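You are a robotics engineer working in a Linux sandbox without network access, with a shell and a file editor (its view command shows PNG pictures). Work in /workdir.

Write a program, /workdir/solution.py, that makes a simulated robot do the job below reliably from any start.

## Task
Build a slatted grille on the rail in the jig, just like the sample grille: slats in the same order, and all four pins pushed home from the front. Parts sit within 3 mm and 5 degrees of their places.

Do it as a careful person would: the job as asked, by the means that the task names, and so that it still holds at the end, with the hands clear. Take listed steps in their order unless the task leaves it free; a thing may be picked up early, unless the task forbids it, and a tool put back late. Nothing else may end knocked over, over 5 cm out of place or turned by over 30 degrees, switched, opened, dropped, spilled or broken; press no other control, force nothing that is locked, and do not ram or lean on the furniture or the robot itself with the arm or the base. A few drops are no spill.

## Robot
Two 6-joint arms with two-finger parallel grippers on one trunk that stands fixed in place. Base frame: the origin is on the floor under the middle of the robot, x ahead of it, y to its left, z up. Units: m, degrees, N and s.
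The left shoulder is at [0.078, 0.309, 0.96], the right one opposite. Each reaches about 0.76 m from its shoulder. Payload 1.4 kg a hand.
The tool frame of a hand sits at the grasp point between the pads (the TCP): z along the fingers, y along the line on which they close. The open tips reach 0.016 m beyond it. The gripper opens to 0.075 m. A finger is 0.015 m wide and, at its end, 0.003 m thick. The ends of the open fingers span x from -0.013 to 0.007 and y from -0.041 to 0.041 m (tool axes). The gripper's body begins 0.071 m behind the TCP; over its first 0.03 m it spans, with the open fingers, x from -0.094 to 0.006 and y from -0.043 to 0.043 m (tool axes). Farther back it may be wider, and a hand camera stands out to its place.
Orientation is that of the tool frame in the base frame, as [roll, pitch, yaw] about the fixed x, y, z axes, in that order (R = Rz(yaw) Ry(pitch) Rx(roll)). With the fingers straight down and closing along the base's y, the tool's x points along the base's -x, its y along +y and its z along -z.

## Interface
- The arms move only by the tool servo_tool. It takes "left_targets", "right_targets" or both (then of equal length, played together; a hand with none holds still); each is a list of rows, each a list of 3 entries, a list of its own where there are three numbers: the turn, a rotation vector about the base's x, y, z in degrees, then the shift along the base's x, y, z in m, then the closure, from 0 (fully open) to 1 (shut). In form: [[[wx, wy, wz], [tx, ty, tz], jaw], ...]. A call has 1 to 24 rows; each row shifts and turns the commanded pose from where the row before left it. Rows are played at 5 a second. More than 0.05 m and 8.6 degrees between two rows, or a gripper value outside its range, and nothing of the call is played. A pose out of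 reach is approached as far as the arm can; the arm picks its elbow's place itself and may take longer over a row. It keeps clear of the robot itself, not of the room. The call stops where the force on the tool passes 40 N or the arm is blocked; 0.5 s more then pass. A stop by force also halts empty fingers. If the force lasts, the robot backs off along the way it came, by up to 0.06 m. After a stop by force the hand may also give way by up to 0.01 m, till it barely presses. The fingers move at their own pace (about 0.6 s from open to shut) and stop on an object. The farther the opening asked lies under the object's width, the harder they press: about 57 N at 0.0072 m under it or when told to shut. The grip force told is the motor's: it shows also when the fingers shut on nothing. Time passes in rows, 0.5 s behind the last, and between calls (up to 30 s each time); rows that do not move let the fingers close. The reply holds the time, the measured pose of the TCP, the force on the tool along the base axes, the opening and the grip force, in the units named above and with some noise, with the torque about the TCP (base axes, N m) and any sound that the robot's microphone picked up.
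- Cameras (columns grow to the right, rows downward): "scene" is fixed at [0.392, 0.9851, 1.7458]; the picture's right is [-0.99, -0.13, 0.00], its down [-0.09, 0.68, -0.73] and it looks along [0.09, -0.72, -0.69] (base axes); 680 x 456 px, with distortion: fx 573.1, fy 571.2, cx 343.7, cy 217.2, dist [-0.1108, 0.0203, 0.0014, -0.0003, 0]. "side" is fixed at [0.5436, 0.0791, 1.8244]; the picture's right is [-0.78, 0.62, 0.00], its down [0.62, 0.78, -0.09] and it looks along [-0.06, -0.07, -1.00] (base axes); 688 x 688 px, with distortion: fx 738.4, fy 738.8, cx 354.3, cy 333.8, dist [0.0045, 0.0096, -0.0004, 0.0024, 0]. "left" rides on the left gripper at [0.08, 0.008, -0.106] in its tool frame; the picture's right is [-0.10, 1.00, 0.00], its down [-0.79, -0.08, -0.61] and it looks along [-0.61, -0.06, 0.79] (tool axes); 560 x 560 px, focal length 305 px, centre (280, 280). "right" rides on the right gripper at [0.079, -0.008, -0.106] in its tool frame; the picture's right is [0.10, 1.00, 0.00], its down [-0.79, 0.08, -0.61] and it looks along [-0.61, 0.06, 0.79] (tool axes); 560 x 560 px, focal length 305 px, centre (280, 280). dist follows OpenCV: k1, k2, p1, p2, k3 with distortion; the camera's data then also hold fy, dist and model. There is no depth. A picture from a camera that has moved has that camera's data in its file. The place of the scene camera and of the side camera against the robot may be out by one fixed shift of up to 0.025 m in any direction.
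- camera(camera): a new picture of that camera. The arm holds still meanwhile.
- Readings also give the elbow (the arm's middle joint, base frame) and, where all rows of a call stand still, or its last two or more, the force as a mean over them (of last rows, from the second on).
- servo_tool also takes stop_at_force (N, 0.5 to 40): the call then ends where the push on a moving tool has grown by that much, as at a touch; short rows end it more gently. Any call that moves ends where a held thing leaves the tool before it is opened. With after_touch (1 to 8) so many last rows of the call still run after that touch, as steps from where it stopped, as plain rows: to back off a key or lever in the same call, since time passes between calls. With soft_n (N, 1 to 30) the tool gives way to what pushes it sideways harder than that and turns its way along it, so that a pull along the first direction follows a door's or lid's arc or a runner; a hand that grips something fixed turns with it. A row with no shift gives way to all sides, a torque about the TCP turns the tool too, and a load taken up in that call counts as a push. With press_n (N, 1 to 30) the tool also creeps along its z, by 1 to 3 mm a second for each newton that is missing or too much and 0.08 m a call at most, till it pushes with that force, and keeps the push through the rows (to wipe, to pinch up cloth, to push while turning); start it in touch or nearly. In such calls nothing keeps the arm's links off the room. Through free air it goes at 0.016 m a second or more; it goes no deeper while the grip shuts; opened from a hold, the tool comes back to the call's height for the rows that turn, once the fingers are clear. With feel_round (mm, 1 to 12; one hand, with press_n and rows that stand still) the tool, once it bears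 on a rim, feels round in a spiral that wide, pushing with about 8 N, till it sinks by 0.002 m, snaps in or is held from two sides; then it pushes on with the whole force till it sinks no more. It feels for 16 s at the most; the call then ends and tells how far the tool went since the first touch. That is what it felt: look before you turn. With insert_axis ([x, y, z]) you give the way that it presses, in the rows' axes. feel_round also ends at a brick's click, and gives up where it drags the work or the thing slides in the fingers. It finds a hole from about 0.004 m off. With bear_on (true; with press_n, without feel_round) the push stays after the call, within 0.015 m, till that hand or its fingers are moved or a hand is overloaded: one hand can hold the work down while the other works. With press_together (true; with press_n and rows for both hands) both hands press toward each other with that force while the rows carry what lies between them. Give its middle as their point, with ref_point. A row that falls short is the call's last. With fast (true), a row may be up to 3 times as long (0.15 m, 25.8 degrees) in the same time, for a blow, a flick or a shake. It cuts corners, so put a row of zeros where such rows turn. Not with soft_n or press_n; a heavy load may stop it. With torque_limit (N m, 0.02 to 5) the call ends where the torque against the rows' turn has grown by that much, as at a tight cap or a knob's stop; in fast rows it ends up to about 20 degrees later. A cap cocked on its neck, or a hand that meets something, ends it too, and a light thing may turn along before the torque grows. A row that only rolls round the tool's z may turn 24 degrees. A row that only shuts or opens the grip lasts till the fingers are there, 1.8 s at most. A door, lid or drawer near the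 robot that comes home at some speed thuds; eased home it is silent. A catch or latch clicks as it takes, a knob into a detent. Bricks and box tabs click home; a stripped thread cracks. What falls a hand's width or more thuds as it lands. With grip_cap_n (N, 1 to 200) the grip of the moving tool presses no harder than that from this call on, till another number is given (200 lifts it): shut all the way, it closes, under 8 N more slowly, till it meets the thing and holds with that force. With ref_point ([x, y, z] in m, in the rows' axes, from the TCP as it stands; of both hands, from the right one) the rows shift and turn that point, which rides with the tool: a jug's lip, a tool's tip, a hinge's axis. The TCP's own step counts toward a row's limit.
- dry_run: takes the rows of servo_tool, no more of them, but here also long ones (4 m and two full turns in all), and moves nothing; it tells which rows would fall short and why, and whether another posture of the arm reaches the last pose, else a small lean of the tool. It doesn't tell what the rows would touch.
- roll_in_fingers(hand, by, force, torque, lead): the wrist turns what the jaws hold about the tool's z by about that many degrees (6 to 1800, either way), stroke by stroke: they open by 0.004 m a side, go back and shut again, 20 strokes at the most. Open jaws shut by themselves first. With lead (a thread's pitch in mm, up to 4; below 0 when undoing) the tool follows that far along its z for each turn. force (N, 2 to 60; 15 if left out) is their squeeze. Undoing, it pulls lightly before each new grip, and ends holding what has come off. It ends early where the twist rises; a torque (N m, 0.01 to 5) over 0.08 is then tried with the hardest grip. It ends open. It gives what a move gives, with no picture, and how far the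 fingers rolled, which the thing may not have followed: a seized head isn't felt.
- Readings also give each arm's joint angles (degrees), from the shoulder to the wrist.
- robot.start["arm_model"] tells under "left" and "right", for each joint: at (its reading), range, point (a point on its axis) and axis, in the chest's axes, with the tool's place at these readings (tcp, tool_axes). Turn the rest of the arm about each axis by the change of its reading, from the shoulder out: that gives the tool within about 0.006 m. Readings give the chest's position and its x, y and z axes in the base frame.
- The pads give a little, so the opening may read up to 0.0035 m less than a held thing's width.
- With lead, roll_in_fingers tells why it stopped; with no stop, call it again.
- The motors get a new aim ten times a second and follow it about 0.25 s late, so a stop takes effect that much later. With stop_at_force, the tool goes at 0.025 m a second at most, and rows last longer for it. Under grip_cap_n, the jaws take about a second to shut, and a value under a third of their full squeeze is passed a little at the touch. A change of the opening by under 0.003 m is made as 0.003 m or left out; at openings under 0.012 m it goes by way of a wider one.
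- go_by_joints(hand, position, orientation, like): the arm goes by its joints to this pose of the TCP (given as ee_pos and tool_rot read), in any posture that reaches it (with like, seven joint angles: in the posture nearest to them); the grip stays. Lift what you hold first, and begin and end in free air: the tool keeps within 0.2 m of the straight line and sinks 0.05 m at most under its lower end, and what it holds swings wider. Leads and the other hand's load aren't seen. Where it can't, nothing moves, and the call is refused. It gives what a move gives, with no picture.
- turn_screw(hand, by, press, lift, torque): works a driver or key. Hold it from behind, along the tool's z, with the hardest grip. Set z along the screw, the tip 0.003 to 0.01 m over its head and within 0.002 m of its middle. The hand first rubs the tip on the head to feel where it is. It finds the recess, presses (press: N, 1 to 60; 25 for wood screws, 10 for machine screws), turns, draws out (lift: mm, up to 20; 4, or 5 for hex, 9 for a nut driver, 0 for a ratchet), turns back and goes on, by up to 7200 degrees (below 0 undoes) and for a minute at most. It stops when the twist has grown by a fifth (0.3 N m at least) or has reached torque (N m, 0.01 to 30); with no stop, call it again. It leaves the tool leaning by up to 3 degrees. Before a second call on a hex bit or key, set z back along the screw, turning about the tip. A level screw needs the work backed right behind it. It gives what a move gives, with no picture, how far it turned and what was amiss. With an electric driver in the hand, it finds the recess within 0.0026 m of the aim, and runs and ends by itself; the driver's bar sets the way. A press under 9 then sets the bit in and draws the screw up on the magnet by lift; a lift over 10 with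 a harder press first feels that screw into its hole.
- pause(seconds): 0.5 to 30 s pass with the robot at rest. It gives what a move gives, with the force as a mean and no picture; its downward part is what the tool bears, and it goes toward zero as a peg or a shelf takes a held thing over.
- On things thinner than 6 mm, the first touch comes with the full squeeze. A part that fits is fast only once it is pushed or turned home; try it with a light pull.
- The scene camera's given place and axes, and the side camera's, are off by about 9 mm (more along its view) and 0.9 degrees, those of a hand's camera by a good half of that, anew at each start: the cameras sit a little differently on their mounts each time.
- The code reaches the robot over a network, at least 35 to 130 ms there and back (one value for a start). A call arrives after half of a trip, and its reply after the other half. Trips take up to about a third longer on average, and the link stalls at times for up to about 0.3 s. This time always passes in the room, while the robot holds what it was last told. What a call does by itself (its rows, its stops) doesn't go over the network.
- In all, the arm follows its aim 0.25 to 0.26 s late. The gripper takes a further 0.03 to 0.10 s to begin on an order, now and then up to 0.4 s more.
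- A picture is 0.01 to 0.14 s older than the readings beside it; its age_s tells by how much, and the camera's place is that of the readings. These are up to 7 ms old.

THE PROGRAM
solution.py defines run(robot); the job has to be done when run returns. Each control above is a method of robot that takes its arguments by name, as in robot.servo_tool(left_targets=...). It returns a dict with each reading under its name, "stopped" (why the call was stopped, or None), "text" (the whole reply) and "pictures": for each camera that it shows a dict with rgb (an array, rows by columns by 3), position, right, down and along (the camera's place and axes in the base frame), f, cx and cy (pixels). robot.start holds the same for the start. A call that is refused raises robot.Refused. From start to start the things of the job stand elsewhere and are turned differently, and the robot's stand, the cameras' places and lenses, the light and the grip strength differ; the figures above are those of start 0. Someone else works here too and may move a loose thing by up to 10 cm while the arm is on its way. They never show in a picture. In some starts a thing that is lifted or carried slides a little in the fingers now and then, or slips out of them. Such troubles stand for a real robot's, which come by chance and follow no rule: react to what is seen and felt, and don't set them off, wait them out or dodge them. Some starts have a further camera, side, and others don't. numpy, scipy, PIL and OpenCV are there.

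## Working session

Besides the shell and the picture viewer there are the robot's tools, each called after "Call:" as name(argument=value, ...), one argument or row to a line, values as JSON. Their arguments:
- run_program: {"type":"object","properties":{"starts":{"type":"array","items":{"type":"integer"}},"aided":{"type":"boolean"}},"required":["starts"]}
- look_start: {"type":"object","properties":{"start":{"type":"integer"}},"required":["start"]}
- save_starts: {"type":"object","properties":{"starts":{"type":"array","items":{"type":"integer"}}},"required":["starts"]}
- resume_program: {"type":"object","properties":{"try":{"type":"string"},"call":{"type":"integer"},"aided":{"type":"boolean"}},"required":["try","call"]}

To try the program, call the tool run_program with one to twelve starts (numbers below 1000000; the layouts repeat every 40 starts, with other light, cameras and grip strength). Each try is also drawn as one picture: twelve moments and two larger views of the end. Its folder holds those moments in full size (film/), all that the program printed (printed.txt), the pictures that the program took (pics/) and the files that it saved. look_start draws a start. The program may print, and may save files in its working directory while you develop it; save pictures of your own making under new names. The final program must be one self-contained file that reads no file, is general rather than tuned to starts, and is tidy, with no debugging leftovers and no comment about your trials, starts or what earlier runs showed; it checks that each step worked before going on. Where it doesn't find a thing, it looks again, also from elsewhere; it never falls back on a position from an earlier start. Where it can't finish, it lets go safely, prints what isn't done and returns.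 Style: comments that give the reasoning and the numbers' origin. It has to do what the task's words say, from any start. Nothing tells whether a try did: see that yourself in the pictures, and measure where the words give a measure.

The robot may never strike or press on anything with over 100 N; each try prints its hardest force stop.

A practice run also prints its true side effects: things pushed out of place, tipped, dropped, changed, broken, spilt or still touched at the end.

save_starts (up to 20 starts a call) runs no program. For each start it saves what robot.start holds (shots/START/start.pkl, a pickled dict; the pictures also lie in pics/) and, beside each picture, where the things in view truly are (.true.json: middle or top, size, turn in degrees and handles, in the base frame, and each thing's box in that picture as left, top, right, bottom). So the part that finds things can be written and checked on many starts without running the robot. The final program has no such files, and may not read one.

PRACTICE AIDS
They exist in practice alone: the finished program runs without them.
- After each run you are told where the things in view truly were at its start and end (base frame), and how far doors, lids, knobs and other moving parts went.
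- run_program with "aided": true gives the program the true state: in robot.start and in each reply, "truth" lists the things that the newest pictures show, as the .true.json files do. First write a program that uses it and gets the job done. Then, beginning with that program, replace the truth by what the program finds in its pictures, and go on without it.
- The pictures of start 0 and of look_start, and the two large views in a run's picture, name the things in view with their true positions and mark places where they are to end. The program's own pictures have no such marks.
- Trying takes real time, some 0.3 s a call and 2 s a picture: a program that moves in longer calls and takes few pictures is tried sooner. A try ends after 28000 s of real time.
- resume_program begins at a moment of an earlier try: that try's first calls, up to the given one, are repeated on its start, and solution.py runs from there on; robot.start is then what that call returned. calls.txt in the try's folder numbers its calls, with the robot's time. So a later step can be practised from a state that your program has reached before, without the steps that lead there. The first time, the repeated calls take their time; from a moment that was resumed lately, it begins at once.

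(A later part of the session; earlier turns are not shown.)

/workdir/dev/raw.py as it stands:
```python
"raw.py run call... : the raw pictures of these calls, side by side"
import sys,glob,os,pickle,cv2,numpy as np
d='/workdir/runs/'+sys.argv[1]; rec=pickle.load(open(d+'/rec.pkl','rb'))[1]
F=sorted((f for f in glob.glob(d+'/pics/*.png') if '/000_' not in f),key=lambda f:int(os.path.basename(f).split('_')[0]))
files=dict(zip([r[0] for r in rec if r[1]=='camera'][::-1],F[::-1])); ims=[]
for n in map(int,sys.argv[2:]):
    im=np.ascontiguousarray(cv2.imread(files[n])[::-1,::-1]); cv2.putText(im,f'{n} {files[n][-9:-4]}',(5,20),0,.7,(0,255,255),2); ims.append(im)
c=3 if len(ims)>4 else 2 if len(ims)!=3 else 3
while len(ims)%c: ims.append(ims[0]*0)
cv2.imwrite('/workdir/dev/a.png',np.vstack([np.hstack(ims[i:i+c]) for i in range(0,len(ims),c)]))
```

```bash
cd /workdir && ./rg 030_start133 128 156 125 | sed -E 's/ (besl|wasl|pi|tora):[0-9.]*//g'
```

```text
[128] mv l 10 t=261 err [-0.5 1.4 -2.5] F [-0.9, 0.3, -0.5] w 11.9 57.9 
[128] settle [-0.5 1.5 -2.5]
[129] mv l 9 t=263 err [ 0.4 2.9 -2.6] F [-2.9, 1.7, 2.0] w 11.9 57.9 
[129] settle [ 0.8 1.7 -0.6]
[130] mv l 9 t=266 err [-0.5 2.9 -3.1] F [1.4, -0.2, 2.0] w 11.9 57.4 
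[130] settle [-0.8 0.4 -0.6]
[131] mv l 14 t=269 err [0.3 1.8 3. ] F [0.5, -0.4, -0.2] w 11.9 58.0 
[131] PECK 0 [0. 0. 0.] [0. 0. 0.] [ -1.9 1.5 -24.4]
[132] mv l 3 t=270 err [-0.3 3. -3.1] F [-0.5, 1.4, 0.4] w 11.9 58.6 
[134] pic l cam [ 0.1 0.4 1.8 -0.1 -0. 0.1] ji:0.94 st:0.90 st:0.96 whsl:0.93
[134] pic r cam [-0.2 -0. 0.1 -0. 0. 0. ] ji:0.82 st:0.85 st:0.94 whsl:0.90 p
[134] SEEN [ 0.9 0.1 -15.6]
[135] mv l 7 t=274 err [-0.1 4.5 3.6] F [-1.7, 1.5, 0.7] w 11.9 58.1 
[136] mv l 4 t=275 err [-0. 3.2 2.9] F [-0.7, 0.1, 0.7] w 11.9 57.9 
[137] mv l 14 t=279 err [-0.7 0.6 1.5] F [4.5, -2.7, -2.8] w 11.9 57.8 
[137] PECK 0 [0. 0. 0.] [0. 0. 0.] [ -1.2 -0.4 -13. ]
[138] mv l 3 t=280 err [-0.7 2.3 -5.9] F [1.2, -0.3, 0.4] w 11.9 57.7 
[140] pic l cam [-0.3 0.3 0.5 -0. -0.1 0.1] ji:0.97 st:0.91 st:0.96 whsl:0.91
[140] pic r cam [-0.1 -0.1 0.1 -0. 0. -0. ] ji:0.80 st:0.85 st:0.96 whsl:0.93
[140] SEEN [ -0.3 -1.6 -14.1]
[141] mv l 6 t=283 err [-0.7 1.6 -1.5] F [-0.4, 0.1, -1.3] w 11.9 58.3 
[142] mv l 21 t=288 err [-0.6 3. 3.4] F [-1.8, 0.6, 3.3] w 11.9 58.1 
[143] mv l 9 t=290 err [-0.4 3.1 3.4] F [-1.7, 1.1, 2.0] w 11.9 58.3 
[143] SINK 1 [[-0.2, 0.0, 4.4], [0.4, 0.0, 5.7]]
[145] pic l cam [-1. 0.4 0.9 -0.1 0. -0.2] ji:0.77 st:1.00 st:0.95 whsl:0.91
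[145] pic r cam [-0.1 -0.1 0.1 -0. -0. -0. ] ji:0.80 st:0.80 st:0.96 whsl:1.00
[146] mv l 1 t=292 err [0. 3.5 4.7] F [-3.0, 1.6, 1.6] w 11.9 57.9 
[147] mv l 9 t=295 err [-0.4 2.7 4.7] F [-1.9, 1.2, -2.5] w 11.9 57.7 
[147] SINK 2 [[-0.4, -0.4, 5.3], [0.3, -0.4, 7.2]]
[149] pic l cam [-0.1 0.7 0.7 -0.1 0. -0. ] ji:0.87 st:0.76 st:0.95 whsl:0.92
[149] pic r cam [ 0.1 -0. 0.1 -0. -0. 0. ] ji:0.80 st:0.81 st:0.96 pi
[150] mv l 1 t=296 err [-0.3 3.5 4.3] F [-2.7, 1.7, 1.2] w 11.9 58.3 
[151] mv l 9 t=299 err [-1.1 3.6 4.3] F [-2.0, 1.1, 0.4] w 11.9 57.9 
[151] SINK 4 [[-1.2, 0.4, 4.6], [-0.4, 0.4, 6.9]]
[153] pic l cam [-0.2 0.4 0.3 -0.1 0. -0. ] ji:0.87 st:0.81 st:0.96 whsl:0.94
[153] pic r cam [ 0. -0. 0.1 -0. -0. 0. ] ji:0.89 st:0.80 st:0.96 whsl:1.00 p
[153] TROUBLE the white slat sticks persist>add>set_slat>sink
[153] CHECKPOINT trouble
[154] mv l 24 t=306 err [ 1.2 3.6 -7.4] F [1.2, -1.5, 1.7] w 11.9 57.9 
[155] mv l 19 t=310 err [-0.3 1.2 -7.3] F [0.3, 0.0, -1.1] w 11.9 57.8 
[156] mv l 4 t=312 err [-0.1 -0.9 -4.5] F [2.0, -1.1, -0.2] w 11.9 58.0 
[156] view right cost 9.1
```

```bash
cd /workdir && ./rg 030_start125 930 955 160 | sed -E 's/ (besl|whsl|wasl):[0-9.]*//g' | cut -c1-110; ./py dev/raw.py 030_start125 $(./rg 030_start125 936 956 | grep " pic " | sed 's/\[//;s/\].*//' | uniq | tr '\n' ' ') 966 989
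```

```text
[930] mv l 8 t=1928 err [ 0.7 -2. 2. ] F [0.2, 0.2, 1.7] w 11.5 49.8 
[930] view right cost 3.5
[931] mv r 13 t=1932 err [-0.5 -1.3 1.4] F [-10.4, -0.5, 2.2] w 5.1 0.1 
[933] pic l cam [ 0.5 -0.4 -0.6 0.1 0. 0. ] ji:0.89 st:0.96 pi:1.00
[933] pic r cam [-1.5 -0. -0.5 0. -0.2 0. ] ji:0.92 st:0.96 pi:0.36
[933] confirm pin 0.66 0.92 [1.4 3.4 1.9 0.2 0.6 0.5]
[933] pic l cam [ 0. 0. -0.1 -0. -0. 0. ] ji:0.90 st:0.97 pi:0.98
[933] pic r cam [-0. -0. -0. -0. 0. 0.] ji:0.94 st:0.97 pi:0.95
[934] mv l 11 t=1938 err [ 0.1 1.5 -4. ] F [1.2, -1.3, 0.5] w 11.5 50.3 
[934] settle [-0.2 1.1 -4.2]
[935] mv l 9 t=1940 err [-0.6 0.6 -3.2] F [-0.2, -0.6, -0.2] w 11.5 49.7 
[935] settle [-0.4 -0.3 0.2]
[936] mv l 14 t=1944 err [-8.7 -5.5 -5.2] F [-9.7, 4.5, 6.1] w 11.5 49.4 
[936] PECK 0 [0. 0. 0.] [0. 0. 0.] [ 1.3 -2.6 1.6]
[937] mv l 18 t=1948 err [-8.3 -5. -5.1] F [-3.9, 0.4, -0.7] w 11.5 50.2 
[937] PECK 1 [ 0. -0.4 0.4] [ 0. 1.3 -0.8] [ 1.7 -1.3 1.5]
[938] mv l 18 t=1952 err [-7.4 -4.1 -6.3] F [-2.0, -0.6, -0.2] w 11.5 49.9 
[938] PECK 2 [ 0. 0.1 -0.8] [ 0. 1.7 -1.3] [ 2.7 0.8 -1.5]
[939] mv l 18 t=1956 err [-6.2 -3. -4.9] F [-3.0, 0.5, 0.3] w 11.5 50.6 
[939] PECK 3 [0. 0.6 0.8] [ 0. 1.4 -1. ] [3.8 2.1 1.8]
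[940] mv l 3 t=1958 err [-1.1 0.1 -2.4] F [-0.6, -0.4, -0.2] w 11.5 49.7 
[942] pic l cam [ 0.6 -0.1 -0.5 0. 0. 0. ] ji:0.86 st:0.95 pi:0.83
[942] pic r cam [ 0. -0.4 -0.1 0.1 -0. -0. ] ji:0.92 st:0.96 pi:0.69
[942] SEEN [2.5 3.4 3.2]
[943] mv l 18 t=1963 err [-6.4 -3.1 -6.3] F [-3.3, -0.3, -0.3] w 11.5 50.2 
[943] PECK 4 [ 0. -1.2 -0.2] [ 0. 1.4 -1. ] [ 3.6 -0.1 -0.9]
[944] mv l 18 t=1968 err [-5.5 -2.7 -5.4] F [-5.4, 2.6, 3.4] w 11.5 50.2 
[944] PECK 5 [ 0. 1.1 -0.7] [ 0. 0.8 -0.7] [5.1 2.9 0.4]
[945] mv l 3 t=1969 err [-1.5 1.8 -4.9] F [0.5, -0.1, 0.3] w 11.5 49.7 
[947] pic l cam [-1.2 -1.5 -1.6 0.2 -0.1 -0.1] ji:0.87 st:0.95 pi:0.89
[947] pic r cam [-0.2 -0.1 -0.1 0. -0. 0. ] ji:0.95 st:0.94 pi:0.62
[947] SEEN [ 3.3 0.8 -0.4]
[948] mv l 2 t=1971 err [-6. 0.3 -6.4] F [-4.7, 2.1, 1.7] w 11.5 50.3 
[949] mv l 9 t=1974 err [-4.9 -2.3 -6.8] F [-3.9, 1.5, 1.9] w 11.5 50.1 
[949] SINK 1 [[-5.0, -3.6, -3.5]]
[950] mv l 1 t=1974 err [-5.1 -2.5 -6.7] F [-3.3, 1.0, 1.0] w 11.5 50.5 
[951] mv l 1 t=1976 err [-4.5 -1.7 -6.4] F [-1.9, 1.0, 1.9] w 19.5 0.1 
[952] mv l 6 t=1977 err [-0.2 1.1 -8.2] F [2.1, -0.9, -2.2] w 19.5 0.1 
[953] mv l 1 t=1978 err [-0.5 1.6 -7.5] F [2.0, -1.3, -1.6] w 0.0 38.4 
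[954] pic l cam [-0.5 -1.5 -1.2 0.1 -0. -0. ] ji:0.85 st:0.95 pi:0.56
[955] pic r cam [-0.1 0. -0.1 0. -0. 0. ] ji:0.91 st:0.94 pi:0.49
[955] confirm pin 0.52 0.5 [-2. 0.4 -0.2 3.9 2. -9.5]
[955] PROUD pin 0.52 [[0.0, -0.3, -2.3]]
[955] PUSH left 3.4 [ 0.94 -0.32 -0.1 ] [-49. -22. 76. -49. 31. 67.]
```

View /workdir/dev/a.png

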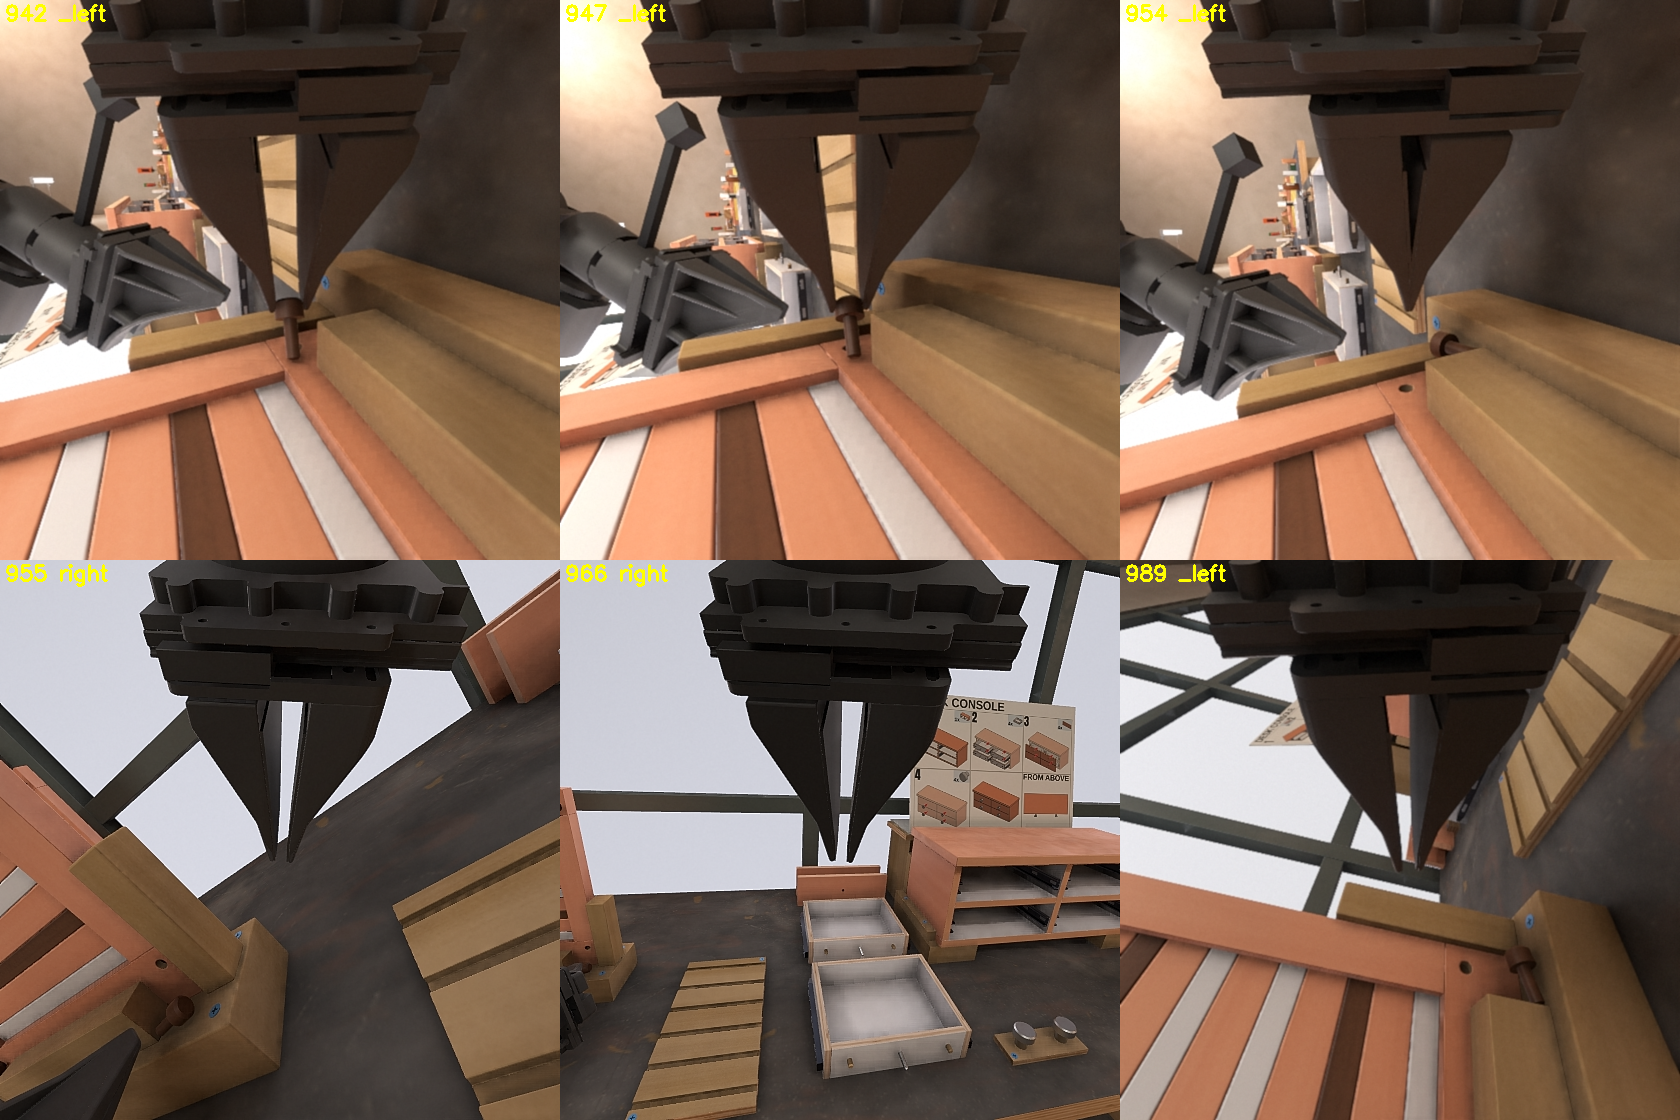

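```bash
cd /workdir
grep -h "PROUD pin" runs/030_start1{20,21,27,33,42}/out.txt | awk '{print $4}' | sort -n | tr '\n' ' '; echo; for s in 120 121 127 133 142 125; do echo -n "$s: "; awk '/SET stile/{n++} n>=2 && / pic /' runs/030_start$s/out.txt | grep -E " st:0\.[0-4]" | sed -E 's/ pic (.) cam \[[^]]*\]/\1/; s/ (F|ji|ra|sagr|pibl|besl|whsl|wasl|pi|tora):[0-9.]*//g' | tr '\n' ' '; echo; done; ./rg 030_start125 1000 1049 | grep -E "part|TROU" | head -3; grep "opt pin" runs/030_start125/out.txt | tail -8; cat src/50_belief.py | sed -n '60,225p'
```

```text
0.65 0.67 0.73 0.77 0.77 0.81 0.81 0.82 0.83 0.84 0.84 0.85 0.85 0.86 0.87 0.87 0.87 0.87 0.87 0.88 0.88 0.88 0.88 0.89 0.89 0.89 0.89 0.9 0.9 0.91 0.91 0.91 0.91 0.91 0.92 0.92 0.92 0.92 0.93 0.93 0.93 0.93 0.93 0.94 0.94 0.94 0.94 0.95 0.95 0.96 0.96 0.96 0.96 0.96 0.96 0.96 0.96 0.96 0.97 0.97 0.97 0.97 0.97 0.97 0.97 0.98 
120: [221] l st:0.49 [657] l st:0.38 st:0.96 
121: [118] l st:0.44 st:0.97 [213] l st:0.47 st:0.87 
127: [594] l st:0.98 st:0.36 
133: [115] l st:0.31 [386] l st:0.49 
142: 
125: [409] l st:0.32 st:1.00 [409] l st:0.30 st:0.99 
[1049] part pin 0.72 [0.677 0.05 0.749]
[1049] TROUBLE no way to pick up the pin bring>fetch>take_up>draw_near
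[1049] TROUBLE no way to pick up the pin bring>fetch>take_up>draw_near
[32]   opt pin [ 0.88  0.93  0.78 -0.51] [0.671 0.265 0.761]
[32]   opt pin [ 0.88  0.93  0.87 -0.51] [0.671 0.31  0.761]
[32]   opt pin [ 0.88  0.93  0.87 -0.51] [0.671 0.31  0.761]
[32]   opt pin [ 0.85  0.93  0.78 -0.44] [0.671 0.355 0.761]
[1004]   opt pin [ 0.6   0.6   0.14 -1.1 ] [0.925 0.18  0.749]
[1008]   opt pin [ 0.59  0.72  0.2  -0.35] [ 0.614 -0.387  0.749]
[1008]   opt pin [ 0.62  0.73  0.14 -0.38] [ 0.616 -0.389  0.746]
[1049]   opt pin [ 0.72  0.72  0.26 -0.6 ] [0.677 0.05  0.749]

    def place(self):
        return self.parent.place() @ self.state if self.parent else self.state

    def derivative(self, size):
        full = np.zeros((6, size))
        full[:, self.index] = np.eye(6)
        return full + adjoint(inv(self.state)) @ self.parent.derivative(size) if self.parent else full

    corrected = staticmethod(nudged)


class Finger:
    """Seen by the hand's own camera, the fingers tell how that sits on its mount."""

    def __init__(self, arm, side):
        self.arm, self.shape, self.way = arm, FINGERS[side], Y * side / 2

    def on_tool(self):
        return pose(self.way * (self.arm.width + self.arm.state[-1, -1]))

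    def place(self):
        return self.arm.place() @ self.on_tool()

    def derivative(self, size):
        full = adjoint(inv(self.on_tool())) @ self.arm.derivative(size)
        full[:3, self.arm.index[-1, -1]] = self.way
        return full


class Shot(Picture):
    """A picture with its camera's pose, which follows the arm's state until it is frozen."""

    def __init__(self, data, arm):
        super().__init__(data)
        self.arm, self.frozen = arm, None
        self.scenery = []  # what hides things, in the camera's frame

    def place(self):
        return self.arm.place() @ self.arm.lens() if self.frozen is None else self.frozen

    def derivative(self, size):
        if self.frozen is not None:
            return np.zeros((6, size))
        full = adjoint(inv(self.arm.lens())) @ self.arm.derivative(size)
        full[:, self.arm.index[Arm.MOUNT]] = np.eye(6)
        full[:3, self.arm.index[Arm.JITTER, :3]] = np.eye(3)
        return full

    def scene(self, things):
        back = inv(self.place())
        return [(thing.shape, back @ thing.place()) for thing in things] + self.scenery

    def links(self, things, size):
        """For each thing, the camera's twist against it by each unknown."""
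        camera = self.derivative(size)
        return [camera - adjoint(T) @ thing.derivative(size) for thing, (_, T) in zip(things, self.scene(things))]


class Fit:
    """Moves a belief's members until the edges of the given things lie on those in the shots.
    Pairings are loose at first and tighten to a pixel. Then either keep() or undo()."""

    ROUNDS = ((12, 9, 7, 5), (4, 3, 2.2), (1.6, 1.2, 1, 1))  # px
    NOISE = 0.8  # px, the scatter of single samples

    def __init__(self, belief, shots, things, guesses=(), rounds=ROUNDS):
        self.belief, self.things = belief, things
        self.prior = [member.state for member in belief.members]
        self.size = len(belief.cov)
        self.change, self.information = np.zeros(self.size), np.zeros_like(belief.cov)
        for _ in range(3 if guesses else 0):
            self.start_from(shots[0], guesses)
        widest = np.inf
        for spreads in rounds:
            if widest > spreads[-1] or spreads is rounds[-1]:
                edges = [self.sample(shot, spreads[0]) for shot in shots]
                widest = max(found.spread.max(initial=1) for found in edges)
                for spread in spreads:
                    if spread <= max(widest, spreads[-1]):
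                        self.step(shots, edges, spread)
        self.judge(shots, edges)

    def solve(self, terms):
        """Terms are (link, information, pull) of the camera's twist against a thing."""
        self.information = sum(link.T @ weight @ link for link, weight, _ in terms)
        pull = sum(link.T @ pull for link, _, pull in terms) + self.information @ self.change
        cov = self.belief.cov
        self.apply(cov @ np.linalg.solve(np.eye(self.size) + self.information @ cov, pull))

    def apply(self, change):
        self.change = change
        for member, state in zip(self.belief.members, self.prior):
            member.state = member.corrected(state, change[member.index])

    def start_from(self, shot, guesses):
        """Guesses are rough poses of things in the camera's frame; they only set the start."""
        terms = []
        for thing, link, (_, T) in zip(self.things, shot.links(self.things, self.size), shot.scene(self.things)):
            if thing in guesses:
                weight = np.linalg.inv(doubt(2, 1, T))
                terms.append((link, weight, -weight @ adjoint(T) @ twist_between(T, guesses[thing])))
        self.solve(terms)

    def sample(self, shot, most):
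        scene = shot.scene(self.things)
        edges = Edges(shot, scene, range(len(self.things)))
        slope = edges.moved(scene)[1]
        cov = np.array([link @ self.belief.cov @ link.T for link in shot.links(self.things, self.size)])
        edges.spread = np.sqrt(1 + np.einsum("ni,nij,nj->n", slope, cov[edges.owner], slope))
        # The samples of one edge share its errors, so a long edge counts as a few samples only,
        # and as fewer yet where it is rounded: light and shade shift it within the rounding.
        _, line, count = np.unique(edges.line, return_inverse=True, return_counts=True)
        edges.length = count[line]
        edges.share = 1 / (1 + edges.length * (1 + edges.rounding ** 2) / 4)
        return edges.search(2.5 * np.minimum(edges.spread, most) + 1)

    def step(self, shots, all_edges, most):
        terms = []
        for shot, edges in zip(shots, all_edges):
            spread = np.minimum(edges.spread, most)
            offset, slope = edges.moved(shot.scene(self.things))
            gap, trust = edges.match(offset, spread)
            weighted = slope.T * trust * edges.share / (self.NOISE * spread) ** 2
            for number, link in enumerate(shot.links(self.things, self.size)):
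                mine = edges.owner == number
                terms.append((link, weighted[:, mine] @ slope[mine], weighted[:, mine] @ gap[mine]))
        self.solve(terms)

    def judge(self, shots, all_edges):
        """Sets how much of each thing's edges was in view, and the share of that which was found,
        also for its two ends and its middle apart. Creases between faces of one colour often
        don't show, so they count less."""
        seen, found = np.zeros((2, len(self.things), 3))
        half = np.array([np.abs(thing.shape.solids[0].corners[:, 1]).max() for thing in self.things])
        for shot, edges in zip(shots, all_edges):
            offset = edges.moved(shot.scene(self.things))[0]
            trust = edges.match(offset, 1.0)[1]
            weight = np.where(edges.crease, 0.3, 1) / np.sqrt(1 + edges.length / 4)
            zone = edges.owner, np.digitize(edges.local[:, 1] / half[edges.owner], (-0.93, 0.93))
            np.add.at(seen, zone, weight)
            np.add.at(found, zone, weight * ramp(trust, 0.2, 0.55))
            shot.debug = (edges, offset, None, trust)  #DBG
        self.seen = dict(zip(self.things, seen.sum(1)))
        self.agreement = dict(zip(self.things, found.sum(1) / (seen.sum(1) + 1e-9)))
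        self.weakest = dict(zip(self.things, ((found + 0.2) / (seen + 0.5)).min(1)))

    def overall(self, things):
        return sum(self.agreement[thing] * self.seen[thing] for thing in things) \
            / (sum(self.seen[thing] for thing in things) + 1e-9)

    def keep(self):
        cov = self.belief.cov
        cov = np.linalg.solve(np.eye(self.size) + cov @ self.information, cov)
        self.belief.cov = (cov + cov.T) / 2

    def undo(self):
        self.apply(np.zeros(self.size))


def polish(shots, kind, T, cov):
    """Fits one thing alone to frozen shots. Gives its pose, its agreement (marked down where
    little of it is in view), and the agreement of its weakest end."""
    body = Body(kind, Belief()).put(T, cov)
    fit = Fit(body.belief, shots, [body], rounds=((7, 5, 4), (3, 2.5, 2), (1.6, 1.2, 1)))
    return body.place(), fit.agreement[body] * fit.seen[body] / (fit.seen[body] + 1.5), fit.weakest[body]
```

```bash
cd /workdir && cat src/20_shape.py; sed -n 1,105p src/40_vision.py; sed -n 1,45p src/60_space.py; sed -n 28,60p src/50_belief.py; grep -n -A1 "^def " src/10_geom.py | grep -v "^--" | cut -c1-140
```

```text
# ----------------------------------------------------------------------------
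# Shapes: convex solids, which hide and collide, and the edges that a camera sees
# ----------------------------------------------------------------------------

ANY, BEECH, PINE, WHITE, WALNUT, BLUE, HOLE, ROBOT = range(8)


class Solid:
    """A convex solid: its corners, its face planes, and probes along its edges."""

    SPACING = 4 * MM  # less than the thinnest part, so that nothing slips between two probes

    def __init__(self, corners, material):
        self.corners, self.material = corners, material
        self.planes = np.unique(ConvexHull(corners).equations.round(7), axis=0)
        on = np.abs(corners @ self.planes[:, :3].T + self.planes[:, 3]) < 1e-6
        self.probes = np.vstack([
            np.linspace(corners[i], corners[j], int(norm(corners[i] - corners[j]) / self.SPACING) + 2)
            for i, j in itertools.combinations(range(len(corners)), 2) if (on[i] & on[j]).sum() > 1])

    def distance(self, points, T):
        """The least distance (erring low, negative inside) of points in the frame T."""
        planes = self.planes @ T
        return (planes[:, :3] @ points.T + planes[:, 3:]).max(0).min()


class Shape:
    """Built in millimetres, kept in metres."""

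    STEP = 1.5 * MM  # edge samples: about 3 px apart at a hand camera's working distance

    def __init__(self):
        self.solids, self.screws = [], []
        self.lines = []  # (start, end, two face normals, rounding, material, inner material)

    def hull(self, corners, material):
        self.solids.append(Solid(np.array(list(corners), float) * MM, material))
        return self

    def line(self, a, b, n1, n2, material, rounding=0.0, inner=-1):
        self.lines.append(np.r_[np.multiply(a, MM), np.multiply(b, MM), n1, n2, rounding * MM,
                                material, inner])

    def prism(self, outline, z, material, rounding=0.0, scales=(1, 1)):
        """An anticlockwise outline in x and y, drawn out along z."""
        low, high = (np.c_[np.multiply(outline, scale), np.full(len(outline), h)] for h, scale in zip(z, scales))
        side = unit(np.cross(np.roll(low, -1, 0) - low, Z))
        for i in range(len(low)):
            j = (i + 1) % len(low)
            self.line(low[i], low[j], side[i], -Z, material, rounding)
            self.line(high[i], high[j], side[i], Z, material, rounding)
            self.line(low[i], high[i], side[i], side[i - 1], material, rounding * (len(low) == 4))
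        return self.hull(np.r_[low, high], material)

    def box(self, x, y, z, material, rounding=0.0):
        (x0, x1), (y0, y1), z = (sorted(v) if np.ndim(v) else (-v, v) for v in (x, y, z))
        return self.prism([(x0, y0), (x1, y0), (x1, y1), (x0, y1)], z, material, rounding)

    def bulk(self, x, y, z, material):
        """A box whose edges are not looked for."""
        return self.hull(itertools.product(*(v if np.ndim(v) else (-v, v) for v in (x, y, z))), material)

    def rod(self, radii, z, material):
        return self.prism(ring(1, 16), z, material, scales=radii)

    def patch(self, centre, u, v, outline, material, inner):
        """A hole or screw head in the face whose normal is u x v."""
        points = np.asarray(centre, float) + np.asarray(outline) @ np.array([u, v])
        face = np.cross(u, v)
        for a, b in zip(points, np.roll(points, -1, 0)):
            self.line(a, b, face, unit(np.cross(face, b - a)), material, 0, inner)
        return self

    def done(self):
        self.lines = np.array(self.lines).reshape(-1, 15)
        length = np.linalg.norm(self.lines[:, 3:6] - self.lines[:, :3], axis=1)
        count = np.maximum(1, (length / self.STEP).astype(int))
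        self.line_of = np.repeat(np.arange(len(count)), count)
        self.rank = np.arange(count.sum()) - np.repeat(np.cumsum(count) - count, count)
        self.part = (self.rank + 0.5) / count[self.line_of]
        self.rank -= count[self.line_of] // 2
        ends = self.lines[self.line_of]
        self.points = ends[:, :3] + self.part[:, None] * (ends[:, 3:6] - ends[:, :3])
        self.corners = np.vstack([solid.corners for solid in self.solids])
        return self


def ring(radius, sides):
    """A polygon whose sides' middles lie on the circle."""
    angle = np.arange(sides) * 2 * np.pi / sides
    return radius / np.cos(np.pi / sides) * np.c_[np.cos(angle), np.sin(angle)]


def oblong(u, v):
    return np.array([(-u, -v), (u, -v), (u, v), (-u, v)])


# ----------------------------------------------------------------------------
# Pictures: where a shape's edges should be, and where the picture has them
# ----------------------------------------------------------------------------

def ramp(value, zero, one):
    return np.clip((value - zero) / (one - zero), 0, 1)


class Pinhole:
    f, centre = 1.0, np.zeros(2)

    def project(self, points):
        return points[..., :2] / np.maximum(points[..., 2:], 1e-4) * self.f + self.centre

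    def rays(self, pixels):
        return np.c_[(pixels - self.centre) / self.f, np.ones(len(pixels))]


class Picture(Pinhole):
    """A hand camera's picture, with how well each pixel suits each material."""

    def __init__(self, data):
        self.f = data["f"]
        self.centre = np.array([data["cx"], data["cy"]]) - 0.5  # pixel centres at whole numbers
        raw = np.asarray(data["rgb"], np.float32)
        self.size = np.array(raw.shape[1::-1])
        self.rgb = cv2.GaussianBlur(raw, (0, 0), 0.6)
        self.soft = cv2.GaussianBlur(raw, (0, 0), 1.0)
        self.suits = self.classify(self.soft)

    @staticmethod
    def classify(rgb):
        """Ratios of the channels hardly change with the light. In the plane of log(R/G) and
        log(G/B), beech and walnut lie at about 35 degrees and the fixtures' pine at 65."""
        light = rgb.max(-1)
        some = rgb[::6, ::6].reshape(-1, 3) + 4
        tint = some / some[:, 1:2]
        greys = tint[np.argsort(np.ptp(tint, axis=1))[:len(tint) // 2]]  # hand, bench and floor
        rgb = rgb / np.median(greys, 0)
        r, g, b = np.moveaxis(np.log(rgb + 4), -1, 0)
        hue = np.degrees(np.arctan2(g - b, r - g))
        chroma = np.hypot(g - b, r - g)
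        # Bright faces go pale, and at last white.
        wood = np.max([ramp(chroma, 0.18, 0.33), ramp(rgb[..., 0] - rgb[..., 2], 22, 42),
                       ramp(light, 225, 250) * ramp(r - b, 0.02, 0.1)], 0)
        red = wood * ramp(hue, 0, 15) * ramp(hue, 56, 46)
        around = cv2.medianBlur(light.astype(np.uint8), 51) + 1.0
        suits = np.ones((8,) + hue.shape, np.float32)
        suits[BEECH] = np.maximum(red, wood * ramp(light, 245, 254)) * ramp(light, 25, 60)
        suits[PINE] = wood * ramp(hue, 44, 54) * ramp(hue, 105, 90)
        suits[WHITE] = ramp(chroma, 0.3, 0.17) * ramp(rgb[..., 0] - rgb[..., 2], 42, 22) \
            * (ramp(light, 45, 90) + ramp(light / around, 1.05, 1.35)) / 2
        suits[WALNUT] = ramp(r - b, 0.08, 0.3) * ramp(hue, 60, 48) * ramp(light, 240, 170)
        suits[BLUE] = ramp(b - r, 0.0, 0.25)
        suits[ROBOT] = ramp(chroma, 0.45, 0.25)
        return suits

    def holds(self, pixels, margin=0):
        return np.all((pixels >= margin) & (pixels <= self.size - 1 - margin), axis=-1)

    def suit(self, material, pixels):
        u, v = np.moveaxis(np.clip(np.rint(pixels), 0, self.size - 1).astype(int), -1, 0)
        return self.suits[material, v, u]


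def cast(picture, scene, pixels):
    """Depth, material, face normal and number of the nearest shape behind each pixel.
    The scene is a list of (shape, pose in the camera's frame)."""
    rays = picture.rays(pixels)
    depth = np.full(len(rays), np.inf)
    material, owner = np.zeros(len(rays), int), np.full(len(rays), -1)
    normal = np.zeros((len(rays), 3))
    u, v = pixels.T

    def within(points, among):
        if points[:, 2].max() < 0.01:
            return among[:0]
        if points[:, 2].min() < 0.01:
            return among
        seen = picture.project(points)
        (u0, v0), (u1, v1) = seen.min(0), seen.max(0)
        return among[(u[among] >= u0) & (u[among] <= u1) & (v[among] >= v0) & (v[among] <= v1)]

    for number, (shape, T) in enumerate(scene):
        near = within(at(T, shape.corners), np.arange(len(rays)))
        for solid in shape.solids if len(near) else ():
            i = within(at(T, solid.corners), near)
            if not len(i):
                continue
            faces = solid.planes[:, :3] @ T[:3, :3].T
            slope = rays[i] @ faces.T
            reach = (faces @ T[:3, 3] - solid.planes[:, 3]) / np.where(slope == 0, 1e-12, slope)
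            enter = np.where(slope < 0, reach, -np.inf)
            face, first = enter.argmax(1), enter.max(1)
            hit = (first < np.where(slope >= 0, reach, np.inf).min(1)) & (first > 0) & (first < depth[i])
            i = i[hit]
            depth[i], normal[i] = first[hit], faces[face[hit]]
            material[i], owner[i] = solid.material, number
    return depth, material, normal, owner


class Edges:
    """Samples along those edges of a scene that the camera should see."""


# ----------------------------------------------------------------------------
# Free space and paths through it
# ----------------------------------------------------------------------------

class Space:
    """The bench and a scene of shapes to keep clear of."""

    def __init__(self, scene):
        self.solids = [(solid, inv(T)) for shape, T in scene for solid in shape.solids]
        corners = [at(T, solid.corners) for shape, T in scene for solid in shape.solids]
        self.low = np.reshape([points.min(0) for points in corners], (-1, 3))
        self.high = np.reshape([points.max(0) for points in corners], (-1, 3))

    def near(self, points, reach):
        return np.flatnonzero(np.maximum(self.low - points.max(0), points.min(0) - self.high).max(1) < reach)

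    def clearance(self, shapes, enough, bench=BENCH):
        """The least gap to the shapes, up to enough."""
        least = enough
        for shape, T in shapes:
            corners = at(T, shape.corners)
            least = min(least, corners[:, 2].min() - bench)
            for solid in shape.solids if len(self.near(corners, least)) else ():
                for i in self.near(at(T, solid.corners), least):
                    other, back = self.solids[i]
                    relative = back @ T
                    least = min(least, other.distance(solid.probes, relative),
                                solid.distance(other.probes, inv(relative)))
            if least < -5 * MM:
                break
        return least


class Route:
    """A path for one arm in joint space: straight if that is free, else by two random trees
    that grow toward each other (RRT-Connect), shortened afterwards."""

    MARGIN = 16 * MM  # the moving arm strays from its path by up to a centimetre

    def __init__(self, arm, space, start, goal, front, random):
        self.arm, self.space, self.front, self.random = arm, space, front, random
        self.ends = [(q, self.gap(q)) for q in (start, goal)]
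        self.growth = 0.08
    return cov if axes is None else adjoint(axes) @ cov @ adjoint(axes).T


def level(T):
    """The bench's axes, in the frame T."""
    return pose(rotation=T[:3, :3].T)


class Body:
    """A thing. Its state is its pose on what carries it: a fixture, a hand or the bench."""

    def __init__(self, kind, belief):
        self.kind, self.shape, self.belief = kind, kind.shape, belief
        self.index = belief.add(self, 6)
        self.state, self.parent, self.home = np.eye(4), None, None
        self.known = self.built = False

    def put(self, T, cov, parent=None):
        self.state = inv(parent.place()) @ T if parent else T
        self.parent, self.known = parent, True
        self.belief.loosen(self.index, cov, keep=0)
        return self

    def loosen(self, cov):
        self.belief.loosen(self.index, cov)

    def rename(self, same):
        """Turns the body's frame in a way that leaves its shape as it is."""
        self.state = self.state @ same
        cov, turn = self.belief.cov, adjoint(inv(same))
        cov[self.index] = turn @ cov[self.index]
        cov[:, self.index] = cov[:, self.index] @ turn.T

7:def norm(v):
8-    return float(np.sqrt(np.dot(v, v)))
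11:def unit(v):
12-    v = np.asarray(v, float)
16:def skew(v):
17-    return np.array([[0, -v[2], v[1]], [v[2], 0, -v[0]], [-v[1], v[0], 0]])
20:def rot(vector):
21-    return cv2.Rodrigues(np.array(vector, float))[0]
24:def rotvec(matrix):
25-    sine = np.array([matrix[2, 1] - matrix[1, 2], matrix[0, 2] - matrix[2, 0],
32:def pose(position=(0, 0, 0), rotation=None):
33-    T = np.eye(4)
40:def poses(positions, vectors):
41-    """Many poses at once, from positions and rotation vectors."""
48:def spin(axis, degrees):
49-    return pose(rotation=rot(axis * degrees * DEG))
52:def from_axes(position, axes):
53-    """A pose from three axes that were rounded for printing."""
57:def inv(T):
58-    return pose(-T[:3, 3] @ T[:3, :3], T[:3, :3].T)
61:def at(T, points):
62-    """Points given in the frame T, in the frame that T is given in."""
66:def nudged(T, twist):
67-    return T @ pose(twist[:3], rot(twist[3:]))
70:def twist_between(A, B):
71-    D = inv(A) @ B
75:def apart(A, B):
76-    """The distance between two poses; a turn counts by how far it moves a point 0.1 m away."""
80:def between(A, B, shares):
81-    """Poses on the straight way from A to B."""
86:def adjoint(T):
87-    """Takes a twist in the axes of T to the frame that T is given in."""
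94:def shifted(T, shift):
95-    return pose(shift) @ T
98:def turned(T, vector, about=None):
99-    """T turned by a rotation vector (outer axes) about a point, by default its own origin."""
```

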